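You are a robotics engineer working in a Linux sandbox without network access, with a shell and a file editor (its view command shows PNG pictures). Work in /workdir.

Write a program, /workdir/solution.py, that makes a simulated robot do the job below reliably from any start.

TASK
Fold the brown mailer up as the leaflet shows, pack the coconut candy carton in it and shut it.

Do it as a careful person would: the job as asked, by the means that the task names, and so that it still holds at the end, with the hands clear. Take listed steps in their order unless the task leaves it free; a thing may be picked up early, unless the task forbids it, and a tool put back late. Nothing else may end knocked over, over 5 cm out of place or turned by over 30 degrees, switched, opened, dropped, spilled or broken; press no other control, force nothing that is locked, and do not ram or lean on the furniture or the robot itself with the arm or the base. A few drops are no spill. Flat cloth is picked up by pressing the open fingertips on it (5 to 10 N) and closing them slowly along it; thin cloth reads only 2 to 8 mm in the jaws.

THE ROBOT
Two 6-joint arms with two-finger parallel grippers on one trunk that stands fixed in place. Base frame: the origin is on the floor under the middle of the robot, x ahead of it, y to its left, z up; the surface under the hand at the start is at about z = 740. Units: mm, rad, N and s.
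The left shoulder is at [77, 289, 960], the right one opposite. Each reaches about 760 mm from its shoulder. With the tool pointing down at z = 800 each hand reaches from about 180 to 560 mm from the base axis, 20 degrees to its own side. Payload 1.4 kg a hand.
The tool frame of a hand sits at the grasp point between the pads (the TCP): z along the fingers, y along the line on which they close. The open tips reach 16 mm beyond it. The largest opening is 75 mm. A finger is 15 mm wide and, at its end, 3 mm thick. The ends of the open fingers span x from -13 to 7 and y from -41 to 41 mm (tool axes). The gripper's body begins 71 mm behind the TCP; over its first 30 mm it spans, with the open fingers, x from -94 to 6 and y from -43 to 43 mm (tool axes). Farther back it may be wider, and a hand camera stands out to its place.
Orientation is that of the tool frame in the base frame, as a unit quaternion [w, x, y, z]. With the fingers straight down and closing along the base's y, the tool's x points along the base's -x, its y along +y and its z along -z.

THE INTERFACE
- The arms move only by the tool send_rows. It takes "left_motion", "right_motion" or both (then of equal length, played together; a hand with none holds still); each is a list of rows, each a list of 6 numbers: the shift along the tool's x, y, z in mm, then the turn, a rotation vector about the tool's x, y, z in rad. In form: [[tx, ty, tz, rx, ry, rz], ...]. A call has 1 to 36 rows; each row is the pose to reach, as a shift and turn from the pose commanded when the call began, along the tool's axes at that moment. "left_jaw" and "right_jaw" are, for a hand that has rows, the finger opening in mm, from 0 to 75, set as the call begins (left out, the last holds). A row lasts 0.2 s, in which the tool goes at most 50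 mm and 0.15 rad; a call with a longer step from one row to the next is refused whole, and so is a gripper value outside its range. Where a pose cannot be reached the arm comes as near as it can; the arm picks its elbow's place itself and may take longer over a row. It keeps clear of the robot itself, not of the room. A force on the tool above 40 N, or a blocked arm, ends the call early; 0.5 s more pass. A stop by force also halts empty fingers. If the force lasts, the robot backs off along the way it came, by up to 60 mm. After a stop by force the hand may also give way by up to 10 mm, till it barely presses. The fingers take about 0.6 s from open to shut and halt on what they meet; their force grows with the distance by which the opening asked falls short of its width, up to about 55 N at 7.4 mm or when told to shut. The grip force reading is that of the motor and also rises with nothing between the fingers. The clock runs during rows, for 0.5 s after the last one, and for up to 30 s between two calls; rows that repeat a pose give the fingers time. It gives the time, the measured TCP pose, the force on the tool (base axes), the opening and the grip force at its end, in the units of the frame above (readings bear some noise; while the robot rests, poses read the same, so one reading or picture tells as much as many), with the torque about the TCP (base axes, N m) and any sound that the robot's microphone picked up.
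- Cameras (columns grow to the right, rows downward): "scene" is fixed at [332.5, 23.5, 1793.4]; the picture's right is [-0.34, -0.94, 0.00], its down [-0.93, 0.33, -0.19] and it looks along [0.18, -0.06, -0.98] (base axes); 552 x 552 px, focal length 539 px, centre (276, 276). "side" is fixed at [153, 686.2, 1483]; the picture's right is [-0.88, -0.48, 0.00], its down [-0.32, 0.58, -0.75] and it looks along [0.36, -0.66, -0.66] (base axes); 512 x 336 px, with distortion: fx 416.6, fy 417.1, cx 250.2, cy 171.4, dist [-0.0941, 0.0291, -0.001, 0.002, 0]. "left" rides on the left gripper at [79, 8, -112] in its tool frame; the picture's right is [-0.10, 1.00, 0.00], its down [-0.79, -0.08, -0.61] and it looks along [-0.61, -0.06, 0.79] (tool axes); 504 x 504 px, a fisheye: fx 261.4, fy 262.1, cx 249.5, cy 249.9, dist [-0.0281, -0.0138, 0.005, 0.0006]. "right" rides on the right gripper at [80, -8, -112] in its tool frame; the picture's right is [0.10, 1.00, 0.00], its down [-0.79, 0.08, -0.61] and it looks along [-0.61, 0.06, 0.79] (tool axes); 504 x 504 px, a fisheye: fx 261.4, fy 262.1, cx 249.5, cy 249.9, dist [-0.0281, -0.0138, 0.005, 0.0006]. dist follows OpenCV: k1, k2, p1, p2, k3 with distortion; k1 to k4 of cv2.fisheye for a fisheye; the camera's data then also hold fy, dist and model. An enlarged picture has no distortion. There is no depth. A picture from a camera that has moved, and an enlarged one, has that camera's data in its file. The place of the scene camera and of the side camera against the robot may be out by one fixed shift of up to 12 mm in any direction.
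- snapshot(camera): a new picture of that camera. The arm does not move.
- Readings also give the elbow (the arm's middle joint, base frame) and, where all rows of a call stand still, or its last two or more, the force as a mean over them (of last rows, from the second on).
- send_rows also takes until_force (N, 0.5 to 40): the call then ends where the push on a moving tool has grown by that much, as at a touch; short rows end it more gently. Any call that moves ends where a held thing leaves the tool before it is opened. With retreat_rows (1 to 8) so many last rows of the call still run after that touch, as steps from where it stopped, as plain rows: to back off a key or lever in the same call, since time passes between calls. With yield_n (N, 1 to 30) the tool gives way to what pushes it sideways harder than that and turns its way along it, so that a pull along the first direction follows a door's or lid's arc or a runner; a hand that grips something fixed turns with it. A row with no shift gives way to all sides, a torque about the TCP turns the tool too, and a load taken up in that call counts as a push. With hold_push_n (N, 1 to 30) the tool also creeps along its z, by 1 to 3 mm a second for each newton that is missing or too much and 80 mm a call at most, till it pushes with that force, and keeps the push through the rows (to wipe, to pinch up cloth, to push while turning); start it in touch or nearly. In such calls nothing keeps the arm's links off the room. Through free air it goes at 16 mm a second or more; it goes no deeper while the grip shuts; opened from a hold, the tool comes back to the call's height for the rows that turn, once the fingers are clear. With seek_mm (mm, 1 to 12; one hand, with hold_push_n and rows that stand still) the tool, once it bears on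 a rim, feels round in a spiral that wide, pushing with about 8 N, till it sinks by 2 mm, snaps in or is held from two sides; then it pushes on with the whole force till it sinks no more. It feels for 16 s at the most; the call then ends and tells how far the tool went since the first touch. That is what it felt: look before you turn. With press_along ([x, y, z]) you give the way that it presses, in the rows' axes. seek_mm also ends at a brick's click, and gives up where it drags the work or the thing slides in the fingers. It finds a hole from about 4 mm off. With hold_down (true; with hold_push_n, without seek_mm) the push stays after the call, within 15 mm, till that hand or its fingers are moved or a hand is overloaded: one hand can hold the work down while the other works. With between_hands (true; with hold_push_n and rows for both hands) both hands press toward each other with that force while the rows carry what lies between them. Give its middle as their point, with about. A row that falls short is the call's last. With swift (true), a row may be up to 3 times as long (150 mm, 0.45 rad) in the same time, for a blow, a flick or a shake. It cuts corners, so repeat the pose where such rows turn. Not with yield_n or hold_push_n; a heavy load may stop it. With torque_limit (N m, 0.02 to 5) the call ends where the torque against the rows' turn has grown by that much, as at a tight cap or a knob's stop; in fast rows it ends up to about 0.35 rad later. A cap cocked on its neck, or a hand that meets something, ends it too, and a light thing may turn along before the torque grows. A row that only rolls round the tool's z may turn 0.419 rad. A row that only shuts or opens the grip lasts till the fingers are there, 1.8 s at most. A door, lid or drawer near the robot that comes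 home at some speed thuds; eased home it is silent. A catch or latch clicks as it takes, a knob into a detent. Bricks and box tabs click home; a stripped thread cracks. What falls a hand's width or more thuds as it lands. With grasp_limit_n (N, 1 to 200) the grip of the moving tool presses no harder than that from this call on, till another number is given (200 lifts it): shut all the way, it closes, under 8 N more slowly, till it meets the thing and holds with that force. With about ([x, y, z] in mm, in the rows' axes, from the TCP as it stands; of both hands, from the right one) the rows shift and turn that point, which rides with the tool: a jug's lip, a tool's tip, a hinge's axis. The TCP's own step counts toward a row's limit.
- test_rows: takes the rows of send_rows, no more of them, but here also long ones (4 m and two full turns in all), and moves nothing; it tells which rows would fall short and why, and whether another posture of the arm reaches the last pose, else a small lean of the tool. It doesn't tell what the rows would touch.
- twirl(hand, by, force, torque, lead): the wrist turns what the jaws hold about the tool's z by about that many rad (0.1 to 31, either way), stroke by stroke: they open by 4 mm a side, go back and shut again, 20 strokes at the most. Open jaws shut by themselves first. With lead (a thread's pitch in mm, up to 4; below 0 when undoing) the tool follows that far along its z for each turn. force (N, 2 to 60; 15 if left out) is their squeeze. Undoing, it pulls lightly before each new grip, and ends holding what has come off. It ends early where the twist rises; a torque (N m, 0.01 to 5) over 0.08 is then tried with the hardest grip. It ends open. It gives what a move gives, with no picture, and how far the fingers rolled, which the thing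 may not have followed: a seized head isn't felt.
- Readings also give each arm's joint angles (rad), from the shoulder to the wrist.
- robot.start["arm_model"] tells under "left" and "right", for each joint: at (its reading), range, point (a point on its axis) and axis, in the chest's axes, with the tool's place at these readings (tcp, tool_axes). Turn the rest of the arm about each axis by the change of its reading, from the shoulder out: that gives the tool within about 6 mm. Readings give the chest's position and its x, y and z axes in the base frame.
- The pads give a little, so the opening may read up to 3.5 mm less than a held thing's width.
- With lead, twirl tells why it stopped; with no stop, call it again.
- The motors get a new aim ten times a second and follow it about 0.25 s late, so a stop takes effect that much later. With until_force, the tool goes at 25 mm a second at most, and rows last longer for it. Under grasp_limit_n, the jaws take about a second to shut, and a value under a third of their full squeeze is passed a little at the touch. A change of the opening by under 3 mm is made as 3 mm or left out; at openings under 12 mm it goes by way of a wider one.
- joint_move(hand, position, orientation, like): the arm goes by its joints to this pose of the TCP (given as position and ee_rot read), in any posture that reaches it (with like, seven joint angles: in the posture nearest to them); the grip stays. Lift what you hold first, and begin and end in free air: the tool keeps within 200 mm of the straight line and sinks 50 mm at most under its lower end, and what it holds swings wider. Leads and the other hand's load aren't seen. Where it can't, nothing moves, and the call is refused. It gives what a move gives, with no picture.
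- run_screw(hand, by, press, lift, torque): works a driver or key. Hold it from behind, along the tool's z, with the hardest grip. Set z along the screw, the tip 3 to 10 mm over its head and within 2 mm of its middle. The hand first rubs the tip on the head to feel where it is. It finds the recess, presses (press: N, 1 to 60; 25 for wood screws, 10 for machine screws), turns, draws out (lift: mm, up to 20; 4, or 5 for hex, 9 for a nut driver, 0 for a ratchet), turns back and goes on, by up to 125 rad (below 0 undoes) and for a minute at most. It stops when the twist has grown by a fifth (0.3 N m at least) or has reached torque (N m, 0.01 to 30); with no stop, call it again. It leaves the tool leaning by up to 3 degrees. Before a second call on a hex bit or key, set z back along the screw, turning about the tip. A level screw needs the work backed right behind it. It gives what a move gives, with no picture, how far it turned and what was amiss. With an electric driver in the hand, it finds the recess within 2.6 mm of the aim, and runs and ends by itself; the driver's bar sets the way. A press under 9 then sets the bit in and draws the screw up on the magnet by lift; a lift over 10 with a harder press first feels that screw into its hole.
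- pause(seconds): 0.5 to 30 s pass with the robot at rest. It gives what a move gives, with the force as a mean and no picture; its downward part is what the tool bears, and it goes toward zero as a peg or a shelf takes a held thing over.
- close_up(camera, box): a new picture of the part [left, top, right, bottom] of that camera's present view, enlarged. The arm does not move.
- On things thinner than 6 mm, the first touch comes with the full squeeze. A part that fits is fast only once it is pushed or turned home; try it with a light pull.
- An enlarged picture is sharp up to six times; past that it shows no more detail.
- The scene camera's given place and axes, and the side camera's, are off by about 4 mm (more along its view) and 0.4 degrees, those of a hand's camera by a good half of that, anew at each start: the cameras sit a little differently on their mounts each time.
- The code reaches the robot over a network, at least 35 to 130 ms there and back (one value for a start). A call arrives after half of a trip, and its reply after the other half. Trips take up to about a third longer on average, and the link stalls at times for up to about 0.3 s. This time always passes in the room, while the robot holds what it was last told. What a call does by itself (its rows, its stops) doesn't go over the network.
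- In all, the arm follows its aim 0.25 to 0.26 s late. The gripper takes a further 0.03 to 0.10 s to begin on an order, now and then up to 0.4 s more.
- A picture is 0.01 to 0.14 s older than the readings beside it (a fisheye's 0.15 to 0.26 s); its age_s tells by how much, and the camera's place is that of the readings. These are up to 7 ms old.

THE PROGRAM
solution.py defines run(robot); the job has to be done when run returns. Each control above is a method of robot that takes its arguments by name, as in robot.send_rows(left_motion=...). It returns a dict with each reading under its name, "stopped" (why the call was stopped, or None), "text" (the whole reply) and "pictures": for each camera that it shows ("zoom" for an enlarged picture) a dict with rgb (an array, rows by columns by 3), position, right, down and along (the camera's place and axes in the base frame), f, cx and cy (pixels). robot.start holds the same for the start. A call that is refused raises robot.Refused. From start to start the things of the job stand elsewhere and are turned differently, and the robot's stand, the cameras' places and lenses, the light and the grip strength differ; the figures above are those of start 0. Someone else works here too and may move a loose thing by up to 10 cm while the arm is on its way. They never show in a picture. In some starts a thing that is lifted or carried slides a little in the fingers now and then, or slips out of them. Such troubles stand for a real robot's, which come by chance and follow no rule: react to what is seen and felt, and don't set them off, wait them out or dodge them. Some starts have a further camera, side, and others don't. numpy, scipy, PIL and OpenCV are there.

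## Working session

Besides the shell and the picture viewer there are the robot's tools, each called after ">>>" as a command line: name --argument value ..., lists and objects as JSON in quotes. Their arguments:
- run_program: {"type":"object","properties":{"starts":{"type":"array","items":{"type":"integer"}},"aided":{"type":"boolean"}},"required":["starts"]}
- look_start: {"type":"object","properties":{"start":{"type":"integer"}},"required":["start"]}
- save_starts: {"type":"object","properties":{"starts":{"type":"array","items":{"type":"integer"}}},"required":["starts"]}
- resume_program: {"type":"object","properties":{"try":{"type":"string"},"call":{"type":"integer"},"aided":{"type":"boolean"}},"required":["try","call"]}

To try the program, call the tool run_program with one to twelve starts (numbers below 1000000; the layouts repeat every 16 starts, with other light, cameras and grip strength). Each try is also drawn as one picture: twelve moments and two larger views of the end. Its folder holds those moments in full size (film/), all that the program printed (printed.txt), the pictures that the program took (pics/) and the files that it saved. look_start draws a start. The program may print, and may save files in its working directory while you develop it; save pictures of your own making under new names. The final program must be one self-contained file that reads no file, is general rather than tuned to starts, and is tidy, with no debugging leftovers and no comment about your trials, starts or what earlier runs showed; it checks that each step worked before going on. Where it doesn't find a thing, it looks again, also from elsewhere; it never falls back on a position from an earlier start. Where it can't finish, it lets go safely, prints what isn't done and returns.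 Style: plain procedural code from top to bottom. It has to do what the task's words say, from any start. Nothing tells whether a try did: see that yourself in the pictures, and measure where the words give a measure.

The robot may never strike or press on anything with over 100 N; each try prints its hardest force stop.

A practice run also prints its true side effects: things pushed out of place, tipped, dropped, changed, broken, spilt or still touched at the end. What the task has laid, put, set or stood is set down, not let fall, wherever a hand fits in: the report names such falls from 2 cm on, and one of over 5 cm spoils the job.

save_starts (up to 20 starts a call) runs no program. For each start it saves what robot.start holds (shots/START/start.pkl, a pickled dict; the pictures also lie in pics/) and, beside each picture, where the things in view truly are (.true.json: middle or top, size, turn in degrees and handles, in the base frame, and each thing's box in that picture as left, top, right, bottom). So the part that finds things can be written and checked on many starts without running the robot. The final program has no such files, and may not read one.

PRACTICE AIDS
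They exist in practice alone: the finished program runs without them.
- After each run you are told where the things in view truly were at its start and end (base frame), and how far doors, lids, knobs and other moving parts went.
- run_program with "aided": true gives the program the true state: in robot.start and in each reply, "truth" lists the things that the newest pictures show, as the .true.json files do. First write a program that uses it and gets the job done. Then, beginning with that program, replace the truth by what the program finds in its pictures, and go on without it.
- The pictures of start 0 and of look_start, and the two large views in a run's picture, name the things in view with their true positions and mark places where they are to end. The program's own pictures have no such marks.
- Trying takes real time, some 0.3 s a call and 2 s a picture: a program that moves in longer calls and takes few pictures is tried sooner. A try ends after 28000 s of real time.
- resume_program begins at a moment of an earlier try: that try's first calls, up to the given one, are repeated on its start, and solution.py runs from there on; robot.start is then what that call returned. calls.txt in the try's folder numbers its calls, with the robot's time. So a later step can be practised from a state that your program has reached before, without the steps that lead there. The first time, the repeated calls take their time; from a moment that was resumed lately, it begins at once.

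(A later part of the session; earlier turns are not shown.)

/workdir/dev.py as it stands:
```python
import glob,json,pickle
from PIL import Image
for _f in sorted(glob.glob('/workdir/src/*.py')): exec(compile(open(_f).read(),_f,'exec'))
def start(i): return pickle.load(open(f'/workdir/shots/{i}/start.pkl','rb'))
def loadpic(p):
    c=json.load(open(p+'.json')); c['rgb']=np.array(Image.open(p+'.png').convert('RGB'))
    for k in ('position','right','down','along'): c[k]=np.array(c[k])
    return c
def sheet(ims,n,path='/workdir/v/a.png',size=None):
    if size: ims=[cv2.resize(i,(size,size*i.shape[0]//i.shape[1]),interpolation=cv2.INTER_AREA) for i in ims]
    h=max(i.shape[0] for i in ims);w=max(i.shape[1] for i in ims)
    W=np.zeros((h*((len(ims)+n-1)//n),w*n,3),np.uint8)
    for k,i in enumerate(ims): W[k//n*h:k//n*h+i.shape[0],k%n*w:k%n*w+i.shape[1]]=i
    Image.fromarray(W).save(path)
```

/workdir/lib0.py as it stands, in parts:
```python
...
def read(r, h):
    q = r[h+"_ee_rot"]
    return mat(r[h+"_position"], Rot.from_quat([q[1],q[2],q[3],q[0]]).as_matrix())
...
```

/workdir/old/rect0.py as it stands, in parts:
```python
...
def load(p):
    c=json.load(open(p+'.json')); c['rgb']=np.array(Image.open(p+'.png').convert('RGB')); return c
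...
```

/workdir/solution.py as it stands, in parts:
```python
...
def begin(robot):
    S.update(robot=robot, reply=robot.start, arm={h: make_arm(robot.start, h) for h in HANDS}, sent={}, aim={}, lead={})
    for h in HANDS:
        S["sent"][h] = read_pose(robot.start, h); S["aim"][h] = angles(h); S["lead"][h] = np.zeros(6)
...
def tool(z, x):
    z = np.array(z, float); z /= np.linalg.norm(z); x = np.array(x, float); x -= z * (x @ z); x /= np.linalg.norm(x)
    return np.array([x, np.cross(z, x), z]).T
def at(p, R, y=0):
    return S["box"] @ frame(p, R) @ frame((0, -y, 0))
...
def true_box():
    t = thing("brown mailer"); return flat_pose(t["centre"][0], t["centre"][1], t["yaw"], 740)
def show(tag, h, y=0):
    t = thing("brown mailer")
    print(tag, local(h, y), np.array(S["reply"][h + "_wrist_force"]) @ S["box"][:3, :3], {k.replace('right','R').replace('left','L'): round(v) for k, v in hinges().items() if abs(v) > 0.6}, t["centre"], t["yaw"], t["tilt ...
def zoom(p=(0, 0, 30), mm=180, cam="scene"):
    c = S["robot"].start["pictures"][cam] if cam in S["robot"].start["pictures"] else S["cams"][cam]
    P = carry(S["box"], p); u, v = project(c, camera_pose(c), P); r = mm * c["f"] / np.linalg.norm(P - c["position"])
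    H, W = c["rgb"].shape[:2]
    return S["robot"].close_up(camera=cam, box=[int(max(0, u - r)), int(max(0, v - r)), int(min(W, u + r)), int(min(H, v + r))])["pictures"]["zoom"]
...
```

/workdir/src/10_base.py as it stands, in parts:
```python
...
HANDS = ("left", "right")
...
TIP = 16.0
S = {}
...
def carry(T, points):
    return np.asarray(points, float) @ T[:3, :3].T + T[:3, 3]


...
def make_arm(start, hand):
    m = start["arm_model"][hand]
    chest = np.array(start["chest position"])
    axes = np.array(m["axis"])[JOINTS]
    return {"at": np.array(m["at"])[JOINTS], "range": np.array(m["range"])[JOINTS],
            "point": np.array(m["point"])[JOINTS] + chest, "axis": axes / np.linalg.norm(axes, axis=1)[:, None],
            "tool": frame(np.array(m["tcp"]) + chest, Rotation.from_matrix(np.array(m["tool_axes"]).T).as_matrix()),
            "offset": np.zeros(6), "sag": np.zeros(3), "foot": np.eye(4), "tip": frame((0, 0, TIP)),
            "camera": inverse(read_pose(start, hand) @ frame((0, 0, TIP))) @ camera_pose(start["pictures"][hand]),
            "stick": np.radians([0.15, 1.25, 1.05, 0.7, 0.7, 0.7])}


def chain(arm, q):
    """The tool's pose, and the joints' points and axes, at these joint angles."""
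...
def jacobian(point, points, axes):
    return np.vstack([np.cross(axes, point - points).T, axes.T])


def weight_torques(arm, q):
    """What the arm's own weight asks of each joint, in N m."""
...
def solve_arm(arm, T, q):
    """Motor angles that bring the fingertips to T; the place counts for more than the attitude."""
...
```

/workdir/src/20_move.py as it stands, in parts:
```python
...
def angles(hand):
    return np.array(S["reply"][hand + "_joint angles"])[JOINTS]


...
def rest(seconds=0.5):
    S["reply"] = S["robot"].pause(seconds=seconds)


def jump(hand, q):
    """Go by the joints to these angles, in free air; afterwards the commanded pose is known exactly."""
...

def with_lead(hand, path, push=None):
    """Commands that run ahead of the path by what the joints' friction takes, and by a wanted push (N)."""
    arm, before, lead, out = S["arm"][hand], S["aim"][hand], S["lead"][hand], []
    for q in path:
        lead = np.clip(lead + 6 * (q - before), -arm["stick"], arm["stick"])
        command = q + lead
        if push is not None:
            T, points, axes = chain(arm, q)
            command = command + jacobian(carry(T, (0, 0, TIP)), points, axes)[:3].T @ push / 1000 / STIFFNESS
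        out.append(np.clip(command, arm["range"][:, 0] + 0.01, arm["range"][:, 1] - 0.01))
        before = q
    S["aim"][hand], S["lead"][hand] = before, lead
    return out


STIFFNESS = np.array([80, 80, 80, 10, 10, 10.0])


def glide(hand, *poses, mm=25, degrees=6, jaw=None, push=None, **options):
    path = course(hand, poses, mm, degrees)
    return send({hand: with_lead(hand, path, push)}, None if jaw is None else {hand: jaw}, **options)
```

>>> run_program --starts '[11]' --aided true

```text
start 11: the program ran to its end; ended at 26 s after 25 calls; force stops 0; side effects: candy box is still touched; picture: runs/007_start11/film.png
truly, at the start (base frame, mm): brown mailer middle [443.0, 19.0, 741.0], turned -85.0 degrees; coconut candy carton middle [644.0, -161.0, 756.0], turned 1.0 degrees; brown mailer inside top [447.0, 19.0, 743.0], turned -85.0 degrees; brown mailer right front ear middle [367.0, -105.0, 741.0], turned to -0.0 degrees (shut 90.0, open 0.0); brown mailer left front ear middle [346.0, 126.0, 741.0], turned to -0.0 degrees (shut 90.0, open 0.0); brown mailer right wall top middle [456.0, -136.0, 741.0], turned to 0.0 degrees (shut 90.0, open 0.0); brown mailer right inner wall middle [459.0, -167.0, 741.0], turned to 0.0 degrees (shut 90.0, open 0.0); brown mailer left outer wall middle [432.0, 141.0, 741.0], turned to -0.0 degrees (shut 90.0, open 0.0); brown mailer right outer wall middle [454.0, -103.0, 741.0], turned to -0.0 degrees (shut 90.0, open 0.0); brown mailer left wall top middle [429.0, 173.0, 741.0], turned to 0.0 degrees (shut 90.0, open 0.0); brown mailer left inner wall middle [426.0, 204.0, 741.0], turned to 0.0 degrees (shut 90.0, open 0.0); brown mailer front wall middle [355.0, 11.0, 741.0],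 turned to -0.0 degrees (shut 90.0, open 0.0); brown mailer left back ear middle [519.0, 142.0, 741.0], turned to 0.0 degrees (shut 90.0, open 0.0); brown mailer right back ear middle [539.0, -89.0, 741.0], turned to 0.0 degrees (shut 90.0, open 0.0); brown mailer back wall middle [530.0, 26.0, 741.0], turned to -0.0 degrees (shut 90.0, open 0.0); brown mailer left lid wing middle [608.0, 137.0, 741.0], turned to 0.0 degrees (shut 90.0, open 0.0)
truly, at the end (base frame, mm): brown mailer middle [443.0, 19.0, 741.0], turned -85.0 degrees; coconut candy carton middle [644.0, -161.0, 756.0], turned 1.0 degrees; brown mailer inside top [447.0, 19.0, 743.0], turned -85.0 degrees; brown mailer right inner wall middle [459.0, -167.0, 742.0], turned to 0.6 degrees (shut 90.0, open 0.0); brown mailer right wall top middle [456.0, -136.0, 742.0], turned to 0.5 degrees (shut 90.0, open 0.0); brown mailer left outer wall middle [432.0, 141.0, 741.0], turned to 0.0 degrees (shut 90.0, open 0.0); brown mailer right outer wall middle [454.0, -103.0, 742.0], turned to 0.1 degrees (shut 90.0, open 0.0); brown mailer front wall middle [355.0, 11.0, 741.0], turned to 0.0 degrees (shut 90.0, open 0.0); brown mailer left front ear middle [346.0, 126.0, 741.0], turned to 0.0 degrees (shut 90.0, open 0.0); brown mailer left wall top middle [429.0, 173.0, 742.0], turned to -0.0 degrees (shut 90.0, open 0.0); brown mailer back wall middle [530.0, 26.0, 741.0], turned to 0.0 degrees (shut 90.0, open 0.0); brown mailer right front ear middle [367.0, -105.0, 741.0], turned to 0.0 degrees (shut 90.0, open 0.0); brown mailer left back ear middle [519.0, 142.0, 741.0], turned to 0.0 degrees (shut 90.0, open 0.0); brown mailer right back ear middle [539.0, -89.0, 741.0], turned to -0.0 degrees (shut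 90.0, open 0.0); brown mailer left inner wall middle [426.0, 204.0, 742.0], turned to -0.0 degrees (shut 90.0, open 0.0); brown mailer lid middle [616.0, 34.0, 741.0], turned to -0.0 degrees (shut 90.0, open 0.0)
truly, parts that move: brown mailer right front ear turns from 90 (shut) to 0 (open) degrees: -0 at the start, -0 to -0 on the way, 0 at the end; brown mailer left front ear turns from 90 (shut) to 0 (open) degrees: -0 at the start, -0 to -0 on the way, 0 at the end; brown mailer right wall top turns from 90 (shut) to 0 (open) degrees: 0 at the start, 0 to 4.9 on the way, 0.5 at the end; brown mailer right inner wall turns from 90 (shut) to 0 (open) degrees: 0 at the start, 0 to 4.6 on the way, 0.6 at the end; brown mailer left outer wall turns from 90 (shut) to 0 (open) degrees: -0 at the start, -0 to -0 on the way, 0 at the end; brown mailer right outer wall turns from 90 (shut) to 0 (open) degrees: -0 at the start, -0 to 3.6 on the way, 0.1 at the end; brown mailer left wall top turns from 90 (shut) to 0 (open) degrees: 0 at the start, 0 to 0 on the way, -0 at the end; brown mailer left inner wall turns from 90 (shut) to 0 (open) degrees: 0 at the start, 0 to 0 on the way, -0 at the end
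[-6.6 51.8 84.3 48.7 53.4 -6.9] [[-0.1 -0.8 -0.6]
 [-1.  -0.   0.1]
 [-0.1  0.6 -0.8]]
above [-47.4  -5.3  16.6] [-0.2 -0.1  1.9] {} [443.0, 19.0, 741.0] -85.0  
touch [-45.   -2.5   2.7] [-1.5  0.6  5.7] {} [443.0, 19.0, 741.0] -85.0  
hold [-45.5  -2.6   1.4] [-0.7  0.7 16.3] {} [443.0, 19.0, 741.0] -85.0  
above [221.5  -2.8   9. ] [ 2.   6.1 -2.1] {} [443.0, 19.0, 741.0] -85.0  
touch [221.2  -4.7  -0.3] [1.4 0.5 4.8] {} [443.0, 19.0, 741.0] -85.0  
touch [221.1  -4.4  -0.2] [ 0.8 -0.5  6.3] {} [443.0, 19.0, 741.0] -85.0  
push 212 [220.7  -3.5   0.8] [5.  4.8 1.1] {} [443.0, 19.0, 741.0] -85.0  
push 206 [220.4  -3.6   0.9] [6.2 4.6 2.5] {} [443.0, 19.0, 741.0] -85.0  
push 200 [217.1  -2.5   0.8] [7.  5.6 2.3] {} [443.0, 19.0, 741.0] -85.0  
push 194 [213.5  -0.3   0.6] [6.6 4.5 2.5] {} [443.0, 19.0, 741.0] -85.0  
lift 3 [211.9  -0.6   1.1] [5.9 4.7 0.2] {} [443.0, 19.0, 741.0] -85.0  
lift 8 [211.7  -0.2   1.2] [ 5.3  2.4 -2. ] {} [443.0, 19.0, 741.0] -85.0  
lift 14 [211.8  -0.4   2. ] [ 4.9  1.3 -2.6] {} [443.0, 19.0, 741.0] -85.0  
lift 20 [210.9  -0.1   9.3] [ 6.1 -0.3 -2.8] {'R inner wall': 2, 'R wall top': 2, 'R outer wall': 2} [443.0, 19.0, 741.0] -85.0  
lift 30 [209.3  -0.4  18.5] [ 5.3 -1.1 -2.7] {'R inner wall': 5, 'R wall top': 5, 'R outer wall': 4} [443.0, 19.0, 741.0] -85.0
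```

```bash
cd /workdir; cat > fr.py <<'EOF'
from dev import *
np.set_printoptions(precision=2)
st=start(11);L=pickle.load(open('runs/006_start11/cal.pkl','rb'))
for h in HANDS:
    A=make_arm(st,h);D=[l for l in L if l['h']==h]
    q=np.array([l['q'] for l in D]);e=np.degrees(np.array([l['qc']-l['q'] for l in D]))[1:];dq=np.degrees(np.diff(q,axis=0));w=np.array([weight_torques(A,x) for x in q])[1:]
    for j in range(6):
        ok=(abs(dq[:,j])>4)&(np.degrees(q[1:,2])>35);s=np.sign(dq[ok,j])
        M=np.c_[s*0+1,s] if j!=1 else np.c_[s*0+1,s,s*w[ok,j]]
        x=np.linalg.lstsq(M,e[ok,j],rcond=None)[0];print(h,j,ok.sum(),x,np.std(M@x-e[ok,j]).round(2))
    F=np.array([np.r_[l['r'][h+'_mean force'],l['r'][h+'_wrist_torque']] for l in D])[1:]
    tau=[]
    for x,f in zip(q[1:],F):
        T,p,a=chain(A,x);Jm=jacobian(T[:3,3],p,a);Jm[:3]/=1000;tau.append(-Jm.T@f)
    tau=np.array(tau)
    for j in range(6):
        M=np.c_[np.radians(e[:,j]),np.ones(len(e))];x=np.linalg.lstsq(M,tau[:,j],rcond=None)[0];print('  k',j,x,np.std(M@x-tau[:,j]).round(2))
EOF
python3 fr.py
```

```text
left 0 15 [-0.03  0.21] 0.1
left 1 18 [-0.27 -0.79  0.26] 0.33
left 2 17 [-0.5   1.05] 0.77
left 3 17 [0.02 1.01] 0.46
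left 4 17 [-0.12  0.75] 0.15
left 5 19 [-0.02  0.66] 0.12
  k 0 [32.75 -0.01] 0.44
  k 1 [-23.31  -0.36] 0.36
  k 2 [75.33  0.34] 0.97
  k 3 [-39.21  -0.22] 1.32
  k 4 [ 3.93 -0.03] 0.13
  k 5 [-0.57 -0.  ] 0.21
right 0 12 [0.02 0.29] 0.14
right 1 14 [-0.08  0.01  0.17] 0.22
right 2 14 [-0.32  1.14] 0.43
right 3 16 [-0.04  0.97] 0.28
right 4 12 [-0.03  0.74] 0.19
right 5 18 [-0.03  0.9 ] 0.16
  k 0 [23.83  0.03] 0.26
  k 1 [-10.43  -0.01] 0.61
  k 2 [82.01  0.29] 0.56
  k 3 [-60.35  -0.08] 0.69
  k 4 [ 0.3  -0.02] 0.13
  k 5 [2.03 0.02] 0.15
```

```bash
cd /workdir; python3 - <<'EOF'
s=open('src/20_move.py').read()
a=s.index('def with_lead');b=s.index('def glide')
s=s[:a]+'''STIFFNESS = np.array([80, 80, 80, 10, 10, 10.0])


def friction(arm, q):
    """By how much each joint trails its command while it moves."""
    return arm["stick"] * np.array([1, np.clip(abs(weight_torques(arm, q)[1]) / 8, 0.5, 1.5), 1, 1, 1, 1])


def with_lead(hand, path, push=None):
    """Commands that run ahead of the path by what the joints' friction takes, and by a wanted push (N)."""
    arm, before, lead, out = S["arm"][hand], angles(hand), S["lead"][hand], []
    for q in path:
        lead = np.clip(lead + (q - before) / np.radians(0.12), -1, 1)
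        command = q + arm["bias"] + lead * friction(arm, q)
        if push is not None:
            T, points, axes = chain(arm, q)
            command = command + jacobian(carry(T, (0, 0, TIP)), points, axes)[:3].T @ push / 1000 / STIFFNESS
        out.append(np.clip(command, arm["range"][:, 0] + 0.01, arm["range"][:, 1] - 0.01))
        before = q
    S["aim"][hand], S["lead"][hand] = before, lead
    return out


'''+s[b:]
open('src/20_move.py','w').write(s)
s=open('src/10_base.py').read()
s=s.replace('"stick": np.radians([0.15, 1.25, 1.05, 0.7, 0.7, 0.7])}','"stick": np.radians([0.22, 1.3, 0.9, 0.8, 0.7, 0.7]), "bias": np.radians([0, -0.15, -0.3, 0, 0, 0])}')
open('src/10_base.py','w').write(s)
EOF
python3 cal5.py > /dev/null
cat > exp.py <<'EOF'
def run(robot):
    begin(robot); S['arm']=pickle.load(open('/workdir/arm11.pkl','rb')); S['box']=true_box()
    RL=tool((.45,.25,-1),(-1,-1,0))
    jump('left',solve_arm(S['arm']['left'],at((-60,25,80),RL),angles('left'))[0])
    t=np.radians(40); R=tool((-.2,np.sin(t),-np.cos(t)),(1,0,0))
    jump('right',solve_arm(S['arm']['right'],at((50,-140,60),R),angles('right'))[0]); print(np.degrees(angles('right')))
    glide('left',at((-60,25,15),RL),jaw=0); show('above','left')
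    glide('left',at((-60,25,3),RL),mm=5,push=np.array([0,0,-4.])); rest(); show('hold','left')
    glide('right',at((50,-130,-12),R),jaw=0); rest(); show('below','right')
    def arc(a,r): return at((50,-59-r*np.cos(np.radians(a)),1.5+r*np.sin(np.radians(a))),R)
    glide('right',at((50,-110,-10),R),mm=8); show('under','right')
    glide('right',*[arc(a,r) for a,r in ((0,48),(15,46),(30,45))],mm=8); show('30','right')
    last=30
    for top in (45,70,90,110,130,150):
        glide('right',*[arc(a,45) for a in np.arange(last,top+1,5)],mm=8); rest(); show(f'top {top}','right')
        if top==130: zoom((0,-30,30),130,'side')
        last=max(0,top-60)
        glide('right',*[arc(a,45) for a in np.arange(top,last-1,-10)],mm=8); show(' back','right')
        rest(3); show(' 3s','right')
    rest(10);show(' 13s','right');rest(30);show(' 43s','right')
EOF
cat src/*.py exp.py > solution.py
```

```text
(no output)
```

>>> run_program --starts '[11]' --aided true

```text
start 11: the program ran to its end; ended at 115 s after 36 calls; force stops 0; side effects: candy box is still touched; picture: runs/008_start11/film.png
truly, at the start (base frame, mm): brown mailer middle [443.0, 19.0, 741.0], turned -85.0 degrees; coconut candy carton middle [644.0, -161.0, 756.0], turned 1.0 degrees; brown mailer inside top [447.0, 19.0, 743.0], turned -85.0 degrees; brown mailer right front ear middle [367.0, -105.0, 741.0], turned to -0.0 degrees (shut 90.0, open 0.0); brown mailer left front ear middle [346.0, 126.0, 741.0], turned to -0.0 degrees (shut 90.0, open 0.0); brown mailer right wall top middle [456.0, -136.0, 741.0], turned to 0.0 degrees (shut 90.0, open 0.0); brown mailer right inner wall middle [459.0, -167.0, 741.0], turned to 0.0 degrees (shut 90.0, open 0.0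); brown mailer left outer wall middle [432.0, 141.0, 741.0], turned to -0.0 degrees (shut 90.0, open 0.0); brown mailer right outer wall middle [454.0, -103.0, 741.0], turned to -0.0 degrees (shut 90.0, open 0.0); brown mailer left wall top middle [429.0, 173.0, 741.0], turned to 0.0 degrees (shut 90.0, open 0.0); brown mailer left inner wall middle [426.0, 204.0, 741.0], turned to 0.0 degrees (shut 90.0, open 0.0); brown mailer front wall middle [355.0, 11.0, 741.0], turned to -0.0 degrees (shut 90.0, open 0.0); brown mailer left back ear middle [519.0, 142.0, 741.0], turned to 0.0 degrees (shut 90.0, open 0.0); brown mailer right back ear middle [539.0, -89.0, 741.0], turned to 0.0 degrees (shut 90.0, open 0.0); brown mailer back wall middle [530.0, 26.0, 741.0], turned to -0.0 degrees (shut 90.0, open 0.0); brown mailer left lid wing middle [608.0, 137.0, 741.0], turned to 0.0 degrees (shut 90.0, open 0.0)
truly, at the end (base frame, mm): brown mailer middle [448.0, 16.0, 741.0], turned -82.0 degrees; coconut candy carton middle [644.0, -161.0, 756.0], turned 1.0 degrees; brown mailer inside top [452.0, 17.0, 743.0], turned -82.0 degrees; brown mailer left outer wall middle [432.0, 138.0, 742.0], turned to 0.3 degrees (shut 90.0, open 0.0); brown mailer front wall middle [361.0, 5.0, 742.0], turned to 0.2 degrees (shut 90.0, open 0.0); brown mailer left back ear middle [518.0, 143.0, 742.0], turned to 0.3 degrees (shut 90.0, open 0.0); brown mailer left wall top middle [427.0, 170.0, 742.0], turned to -0.0 degrees (shut 90.0, open 0.0); brown mailer right front ear middle [378.0, -110.0, 742.0], turned to 0.0 degrees (shut 90.0, open 0.0); brown mailer back wall middle [536.0, 28.0, 741.0], turned to 0.0 degrees (shut 90.0, open 0.0); brown mailer left front ear middle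 [347.0, 120.0, 742.0], turned to 0.0 degrees (shut 90.0, open 0.0); brown mailer left inner wall middle [423.0, 201.0, 742.0], turned to -0.0 degrees (shut 90.0, open 0.0); brown mailer right outer wall middle [465.0, -105.0, 741.0], turned to -0.0 degrees (shut 90.0, open 0.0); brown mailer right wall top middle [469.0, -137.0, 741.0], turned to 0.0 degrees (shut 90.0, open 0.0); brown mailer left lid wing middle [608.0, 143.0, 742.0], turned to 0.3 degrees (shut 90.0, open 0.0); brown mailer right inner wall middle [474.0, -168.0, 741.0], turned to -0.0 degrees (shut 90.0, open 0.0); brown mailer lid middle [621.0, 40.0, 741.0], turned to -0.0 degrees (shut 90.0, open 0.0)
truly, parts that move: brown mailer right front ear turns from 90 (shut) to 0 (open) degrees: -0 at the start, -0 to -0 on the way, 0 at the end; brown mailer left front ear turns from 90 (shut) to 0 (open) degrees: -0 at the start, -0 to -0 on the way, 0 at the end; brown mailer right wall top turns from 90 (shut) to 0 (open) degrees: 0 at the start, 0 to 0 on the way, 0 at the end; brown mailer right inner wall turns from 90 (shut) to 0 (open) degrees: 0 at the start, 0 to 0 on the way, -0 at the end; brown mailer left outer wall turns from 90 (shut) to 0 (open) degrees: -0 at the start, -0 to 0.3 on the way, 0.3 at the end; brown mailer right outer wall turns from 90 (shut) to 0 (open) degrees: -0 at the start, -0 to -0 on the way, -0 at the end; brown mailer left wall top turns from 90 (shut) to 0 (open) degrees: 0 at the start, 0 to 0 on the way, -0 at the end; brown mailer left inner wall turns from 90 (shut) to 0 (open) degrees: 0 at the start, 0 to 0 on the way, -0 at the end
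[ 63.1  15.7 141.1  -6.6 112.7 -39.5]
above [-63.3  18.8  12. ] [ 0.4 -0.5  1.7] {} [443.0, 19.0, 741.0] -85.0  
hold [-63.1  18.6   2.1] [-0.2 -0.2  9.1] {} [443.0, 19.0, 741.0] -85.0  
below [  45.3 -128.5  -11.9] [ 1.6 -2.6  3.4] {} [443.0, 19.0, 741.0] -85.0  
under [  49.5 -111.3  -11.2] [ 2.6 -4.1  2.5] {} [443.0, 18.0, 741.0] -84.0  
30 [ 46.2 -97.5  24.3] [ 0.2 -0.5 -3.7] {} [448.0, 17.0, 741.0] -82.0  
top 45 [ 48.1 -90.3  33.6] [-0.6 -0.6 -3.7] {} [448.0, 17.0, 741.0] -82.0  
 back [  52.  -105.1    3.9] [-0.1  2.2  2.9] {} [448.0, 17.0, 741.0] -82.0  
 3s [  51.3 -104.2    4. ] [0.7 0.5 3. ] {} [448.0, 17.0, 741.0] -82.0  
top 70 [ 49.3 -75.   41.5] [-0.1 -1.6 -3.3] {} [448.0, 17.0, 741.0] -82.0  
 back [  52.7 -104.5    7. ] [-0.1  1.7  2. ] {} [448.0, 17.0, 741.0] -82.0  
 3s [  49.8 -104.6    7.7] [-0.2  1.2  3.4] {} [448.0, 17.0, 741.0] -82.0  
top 90 [ 47.5 -59.3  48. ] [ 3.6 -3.3  0.7] {} [448.0, 17.0, 741.0] -82.0  
 back [ 50.6 -98.7  22.3] [0.2 0.8 3. ] {} [448.0, 17.0, 741.0] -82.0  
 3s [ 50.6 -98.8  22.2] [-0.5  1.2  2.6] {} [448.0, 17.0, 741.0] -82.0  
top 110 [ 46.6 -41.6  46.5] [ 1.7 -2.7  1.9] {} [448.0, 17.0, 741.0] -82.0  
 back [ 52.5 -88.7  34.4] [-0.5  2.2  2.1] {} [448.0, 17.0, 741.0] -82.0  
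 3s [ 51.7 -88.3  35. ] [-0.5  1.5  2.7] {} [448.0, 17.0, 741.0] -82.0  
top 130 [ 48.9 -30.1  36.1] [ 2.4 -4.3  2.3] {} [448.0, 17.0, 741.0] -82.0  
 back [ 49.8 -74.9  43.4] [-3.   2.6 -1.9] {} [448.0, 17.0, 741.0] -82.0  
 3s [ 50.6 -74.9  43.4] [-2.9  4.4 -2.6] {} [448.0, 17.0, 741.0] -82.0  
top 150 [ 48.8 -20.7  24.9] [ 3.1 -3.9  2.9] {} [448.0, 17.0, 741.0] -82.0  
 back [ 47.9 -57.4  47.7] [-1.8  4.2 -2.5] {} [448.0, 17.0, 741.0] -82.0  
 3s [ 49.  -57.8  47.3] [-1.3  2.9 -3. ] {} [448.0, 17.0, 741.0] -82.0  
 13s [ 48.4 -58.4  48.3] [-1.5  2.3 -3.5] {} [448.0, 17.0, 741.0] -82.0  
 43s [ 49.7 -59.8  48. ] [-1.4  2.5 -2.6] {} [448.0, 16.0, 741.0] -82.0
```

```bash
cd /workdir; d=$(ls -d runs/* | tail -1); head -8 $d/printed.txt
```

```text
[ 63.1  15.7 141.1  -6.6 112.7 -39.5]
above [-63.3  18.8  12. ] [ 0.4 -0.5  1.7] {} [443.0, 19.0, 741.0] -85.0  
hold [-63.1  18.6   2.1] [-0.2 -0.2  9.1] {} [443.0, 19.0, 741.0] -85.0  
below [  45.3 -128.5  -11.9] [ 1.6 -2.6  3.4] {} [443.0, 19.0, 741.0] -85.0  
under [  49.5 -111.3  -11.2] [ 2.6 -4.1  2.5] {} [443.0, 18.0, 741.0] -84.0  
30 [ 46.2 -97.5  24.3] [ 0.2 -0.5 -3.7] {} [448.0, 17.0, 741.0] -82.0  
top 45 [ 48.1 -90.3  33.6] [-0.6 -0.6 -3.7] {} [448.0, 17.0, 741.0] -82.0  
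 back [  52.  -105.1    3.9] [-0.1  2.2  2.9] {} [448.0, 17.0, 741.0] -82.0  
```

```bash
cd /workdir; ls; wc -l src/*.py exp.py dev.py
```

```text
arm11.pkl
cal1.pkl
cal3.py
cal4.py
cal5.py
dev.py
exp.py
fr.py
kin.py
kin_part.py
lib0.py
old
pics
runs
shots
solution.py
src
start0
tips.py
top.py
v
vis0.py
  150 src/10_base.py
   98 src/20_move.py
   27 src/25_blank.py
   97 src/30_see.py
   40 src/40_calib.py
   31 src/90_dev.py
   20 exp.py
   14 dev.py
  477 total
```

```bash
cd /workdir; cat src/10_base.py src/20_move.py src/25_blank.py
```

```text
import cv2
import numpy as np
from scipy import ndimage
from scipy.optimize import least_squares
from scipy.spatial.transform import Rotation

HANDS = ("left", "right")
SIDE = {"left": 1, "right": -1}
OTHER = {"left": "right", "right": "left"}
JOINTS = [0, 1, 3, 4, 5, 6]
TIP = 16.0
S = {}


class Failed(Exception):
    """A step that cannot be finished."""


# ---------------------------------------------------------------- geometry

def frame(p=(0, 0, 0), R=None):
    T = np.eye(4)
    T[:3, 3] = p
    if R is not None:
        T[:3, :3] = R
    return T


def turn(v):
    v = np.asarray(v, float)
    a = np.sqrt(v @ v)
    if a < 1e-12:
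        return np.eye(3)
    x, y, z = v / a
    K = np.array([[0, -z, y], [z, 0, -x], [-y, x, 0]])
    return np.eye(3) + np.sin(a) * K + (1 - np.cos(a)) * K @ K


def unturn(R):
    v = 0.5 * np.array([R[2, 1] - R[1, 2], R[0, 2] - R[2, 0], R[1, 0] - R[0, 1]])
    s, c = np.sqrt(v @ v), 0.5 * (R[0, 0] + R[1, 1] + R[2, 2] - 1)
    if c < -0.9:
        return Rotation.from_matrix(R).as_rotvec()
    return v if s < 1e-9 else v * np.arctan2(s, c) / s


def about(axis, degrees):
    return turn(np.radians(degrees) * np.eye(3)["xyz".index(axis)])


def carry(T, points):
    return np.asarray(points, float) @ T[:3, :3].T + T[:3, 3]


def inverse(T):
    return frame(-T[:3, :3].T @ T[:3, 3], T[:3, :3].T)


def blend(A, B, s):
    return frame(A[:3, 3] + (B[:3, 3] - A[:3, 3]) * s, A[:3, :3] @ turn(unturn(A[:3, :3].T @ B[:3, :3]) * s))


def apart(A, B):
    return np.linalg.norm(B[:3, 3] - A[:3, 3]), np.linalg.norm(unturn(A[:3, :3].T @ B[:3, :3]))


def flat_pose(x, y, yaw, z):
    return frame((x, y, z), about("z", yaw))


def yaw_of(T):
    return np.degrees(np.arctan2(T[1, 0], T[0, 0]))


def wrap(degrees):
    return (degrees + 180) % 360 - 180


# ---------------------------------------------------------------- arm model

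def make_arm(start, hand):
    m = start["arm_model"][hand]
    chest = np.array(start["chest position"])
    axes = np.array(m["axis"])[JOINTS]
    return {"at": np.array(m["at"])[JOINTS], "range": np.array(m["range"])[JOINTS],
            "point": np.array(m["point"])[JOINTS] + chest, "axis": axes / np.linalg.norm(axes, axis=1)[:, None],
            "tool": frame(np.array(m["tcp"]) + chest, Rotation.from_matrix(np.array(m["tool_axes"]).T).as_matrix()),
            "offset": np.zeros(6), "sag": np.zeros(3), "foot": np.eye(4), "tip": frame((0, 0, TIP)),
            "camera": inverse(read_pose(start, hand) @ frame((0, 0, TIP))) @ camera_pose(start["pictures"][hand]),
            "stick": np.radians([0.22, 1.3, 0.9, 0.8, 0.7, 0.7]), "bias": np.radians([0, -0.15, -0.3, 0, 0, 0])}


def chain(arm, q):
    """The tool's pose, and the joints' points and axes, at these joint angles."""
    R, p, points, axes = np.eye(3), np.zeros(3), [], []
    for point, axis, angle in zip(arm["point"], arm["axis"], q - arm["at"]):
        points.append(R @ point + p)
        axes.append(R @ axis)
        R = R @ turn(axis * angle)
        p = points[-1] - R @ point
    return frame(p, R) @ arm["tool"], np.array(points), np.array(axes)


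def jacobian(point, points, axes):
    return np.vstack([np.cross(axes, point - points).T, axes.T])


def weight_torques(arm, q):
    """What the arm's own weight asks of each joint, in N m."""
    T, points, axes = chain(arm, q)
    masses = [(1, 1.4, (points[1] + points[2]) / 2), (2, 1.0, (points[2] + points[3]) / 2),
              (3, 0.45, (points[3] + points[4]) / 2), (4, 1.0, carry(T, (-44, 0, -120)))]
    out = np.zeros(6)
    for last, kg, at in masses:
        d = (at - points[1:last + 1]) * kg * 0.00981
        out[1:last + 1] += d[:, 0] * axes[1:last + 1, 1] - d[:, 1] * axes[1:last + 1, 0]
    return out


def bend(arm, q):
    """How far the links stand from what the motors read."""
    return arm["offset"] + weight_torques(arm, q) * arm["sag"][[0, 0, 1, 2, 2, 2]]


def tip_pose(arm, q):
    """Where the fingertips truly are at these motor readings."""
    return arm["foot"] @ chain(arm, q + bend(arm, q))[0] @ arm["tip"]


def solve_arm(arm, T, q):
    """Motor angles that bring the fingertips to T; the place counts for more than the attitude."""
    q = np.array(q, float)
    low, high = arm["range"][:, 0] + 0.06, arm["range"][:, 1] - 0.06
    low[2] = 0.3
    T = inverse(arm["foot"]) @ T
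    for _ in range(40):
        F, points, axes = chain(arm, q + bend(arm, q))
        F = F @ arm["tip"]
        at = F[:3, 3]
        miss = np.r_[T[:3, 3] - at, 25 * unturn(T[:3, :3] @ F[:3, :3].T)]
        J = jacobian(at, points, axes) * np.array([1, 1, 1, 25, 25, 25])[:, None]
        pull = J.T @ miss
        J[:, ((q <= low) & (pull < 0)) | ((q >= high) & (pull > 0))] = 0
        step = np.linalg.solve(J.T @ J + np.eye(6), J.T @ miss)
        new = np.clip(q + step * min(1, 0.3 / (np.abs(step).max() + 1e-9)), low, high)
        done = np.abs(new - q).max() < 2e-4
        q = new
        if done:
            break
    return q, np.linalg.norm(miss[:3]), np.degrees(np.linalg.norm(miss[3:]) / 25)


# ---------------------------------------------------------------- moving

def angles(hand):
    return np.array(S["reply"][hand + "_joint angles"])[JOINTS]


def tip(hand):
    return tip_pose(S["arm"][hand], angles(hand))


def read_pose(reply, hand):
    w, x, y, z = reply[hand + "_ee_rot"]
    return frame(reply[hand + "_position"], Rotation.from_quat([x, y, z, w]).as_matrix())


def rest(seconds=0.5):
    S["reply"] = S["robot"].pause(seconds=seconds)


def jump(hand, q):
    """Go by the joints to these angles, in free air; afterwards the commanded pose is known exactly."""
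    T = chain(S["arm"][hand], q)[0]
    x, y, z, w = Rotation.from_matrix(T[:3, :3]).as_quat()
    S["reply"] = S["robot"].joint_move(hand=hand, position=[float(v) for v in T[:3, 3]],
                                       orientation=[float(v) for v in (w, x, y, z)],
                                       like=[float(v) for v in np.insert(q, 2, 0)])
    S["sent"][hand], S["aim"][hand], S["lead"][hand] = T, np.array(q), np.zeros(6)


def send(commands, jaws=None, **options):
    """Play lists of commanded motor angles, one list for each hand that moves."""
    count = max(len(c) for c in commands.values())
    poses = {h: [chain(S["arm"][h], c[min(i, len(c) - 1)])[0] for i in range(count)] for h, c in commands.items()}
    rows = {h: [] for h in poses}
    for i in range(count):
        before = {h: poses[h][i - 1] if i else S["sent"][h] for h in poses}
        parts = max(int(max(d / 45, a / 0.14)) + 1 for d, a in (apart(before[h], poses[h][i]) for h in poses))
        for h in poses:
            rows[h] += [blend(before[h], poses[h][i], (k + 1) / parts) for k in range(parts)]
    for first in range(0, len(next(iter(rows.values()))), 36):
        call = dict(options)
        for h in rows:
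            steps = [inverse(S["sent"][h]) @ T for T in rows[h][first:first + 36]]
            call[h + "_motion"] = [[float(v) for v in np.r_[T[:3, 3], unturn(T[:3, :3])]] for T in steps]
            S["sent"][h] = rows[h][first:first + 36][-1]
            if jaws and h in jaws:
                call[h + "_jaw"] = float(jaws[h])
        S["reply"] = S["robot"].send_rows(**call)
        if S["reply"]["stopped"] or "out of reach" in S["reply"]["text"]:
            print("STOP", S["reply"]["stopped"], [l for l in S["reply"]["text"].split("\n") if "reach" in l])
            return False
    return True


def course(hand, poses, mm, degrees):
    """Motor angles along straight lines through these fingertip poses."""
    arm, q = S["arm"][hand], S["aim"][hand]
    A, out = tip_pose(arm, q), []
    for B in poses:
        d, a = apart(A, B)
        n = max(1, int(np.ceil(max(d / mm, np.degrees(a) / degrees) - 0.01)))
        for k in range(n):
            q, miss, twist = solve_arm(arm, blend(A, B, (k + 1) / n), q)
            out.append(q)
        if miss > 1 or twist > 3:
            print("  short", hand, round(miss, 1), round(twist, 1), np.degrees(q).round())
        A = B
    return out


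STIFFNESS = np.array([80, 80, 80, 10, 10, 10.0])


def friction(arm, q):
    """By how much each joint trails its command while it moves."""
    return arm["stick"] * np.array([1, np.clip(abs(weight_torques(arm, q)[1]) / 8, 0.5, 1.5), 1, 1, 1, 1])


def with_lead(hand, path, push=None):
    """Commands that run ahead of the path by what the joints' friction takes, and by a wanted push (N)."""
    arm, before, lead, out = S["arm"][hand], angles(hand), S["lead"][hand], []
    for q in path:
        lead = np.clip(lead + (q - before) / np.radians(0.12), -1, 1)
        command = q + arm["bias"] + lead * friction(arm, q)
        if push is not None:
            T, points, axes = chain(arm, q)
            command = command + jacobian(carry(T, (0, 0, TIP)), points, axes)[:3].T @ push / 1000 / STIFFNESS
        out.append(np.clip(command, arm["range"][:, 0] + 0.01, arm["range"][:, 1] - 0.01))
        before = q
    S["aim"][hand], S["lead"][hand] = before, lead
    return out


def glide(hand, *poses, mm=25, degrees=6, jaw=None, push=None, **options):
    path = course(hand, poses, mm, degrees)
    return send({hand: with_lead(hand, path, push)}, None if jaw is None else {hand: jaw}, **options)


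# ---------------------------------------------------------------- the mailer's shape
# The mailer's frame: origin on the table under the middle of its floor, x to its right, y toward the lid, z up.

BOARD = 3.0
HALF_OUTLINE = [
    (0, -105.3), (5.3, -106.8), (9.2, -110.7), (10.6, -116), (89.5, -116), (91, -114), (119, -112.3), (143.7, -98.5),
    (143.7, -66), (139.5, -61.8), (139.5, -60), (150.7, -60), (151, -56), (212.2, -52.8), (212.2, -43), (215.3, -40),
    (215.3, -21), (212.2, -18.5), (212.2, 18.5), (215.3, 21), (215.3, 40), (212.2, 43), (212.2, 52.8), (151, 56),
    (150.7, 60), (139.5, 60), (139.5, 61.8), (143.7, 66), (143.7, 98.5), (119, 112.3), (91, 114), (89, 117), (89, 120),
    (96.5, 124), (104.5, 130.5), (114, 142), (126, 161), (130, 167.5), (130, 205.7), (82.5, 223.3), (82, 230), (77, 231),
    (77, 259), (75.5, 267), (70.5, 275), (63.5, 279.5), (55.5, 281.3), (0, 281.3)]
OUTLINE = np.array(HALF_OUTLINE + [(-x, y) for x, y in HALF_OUTLINE[-2:0:-1]], float)


def along_edges(polygon, step):
    """Points along a polygon's longer edges, with the edges' directions."""
    points, ways = [], []
    for a, b in zip(polygon, np.roll(polygon, -1, 0)):
        length = np.linalg.norm(b - a)
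        if length >= 7:
            way = (b - a) / length
            for s in np.linspace(2, length - 2, max(1, int((length - 3) / step)) + 2)[1:-1]:
                points.append(a + way * s)
                ways.append(way)
    return np.array(points), np.array(ways)
```

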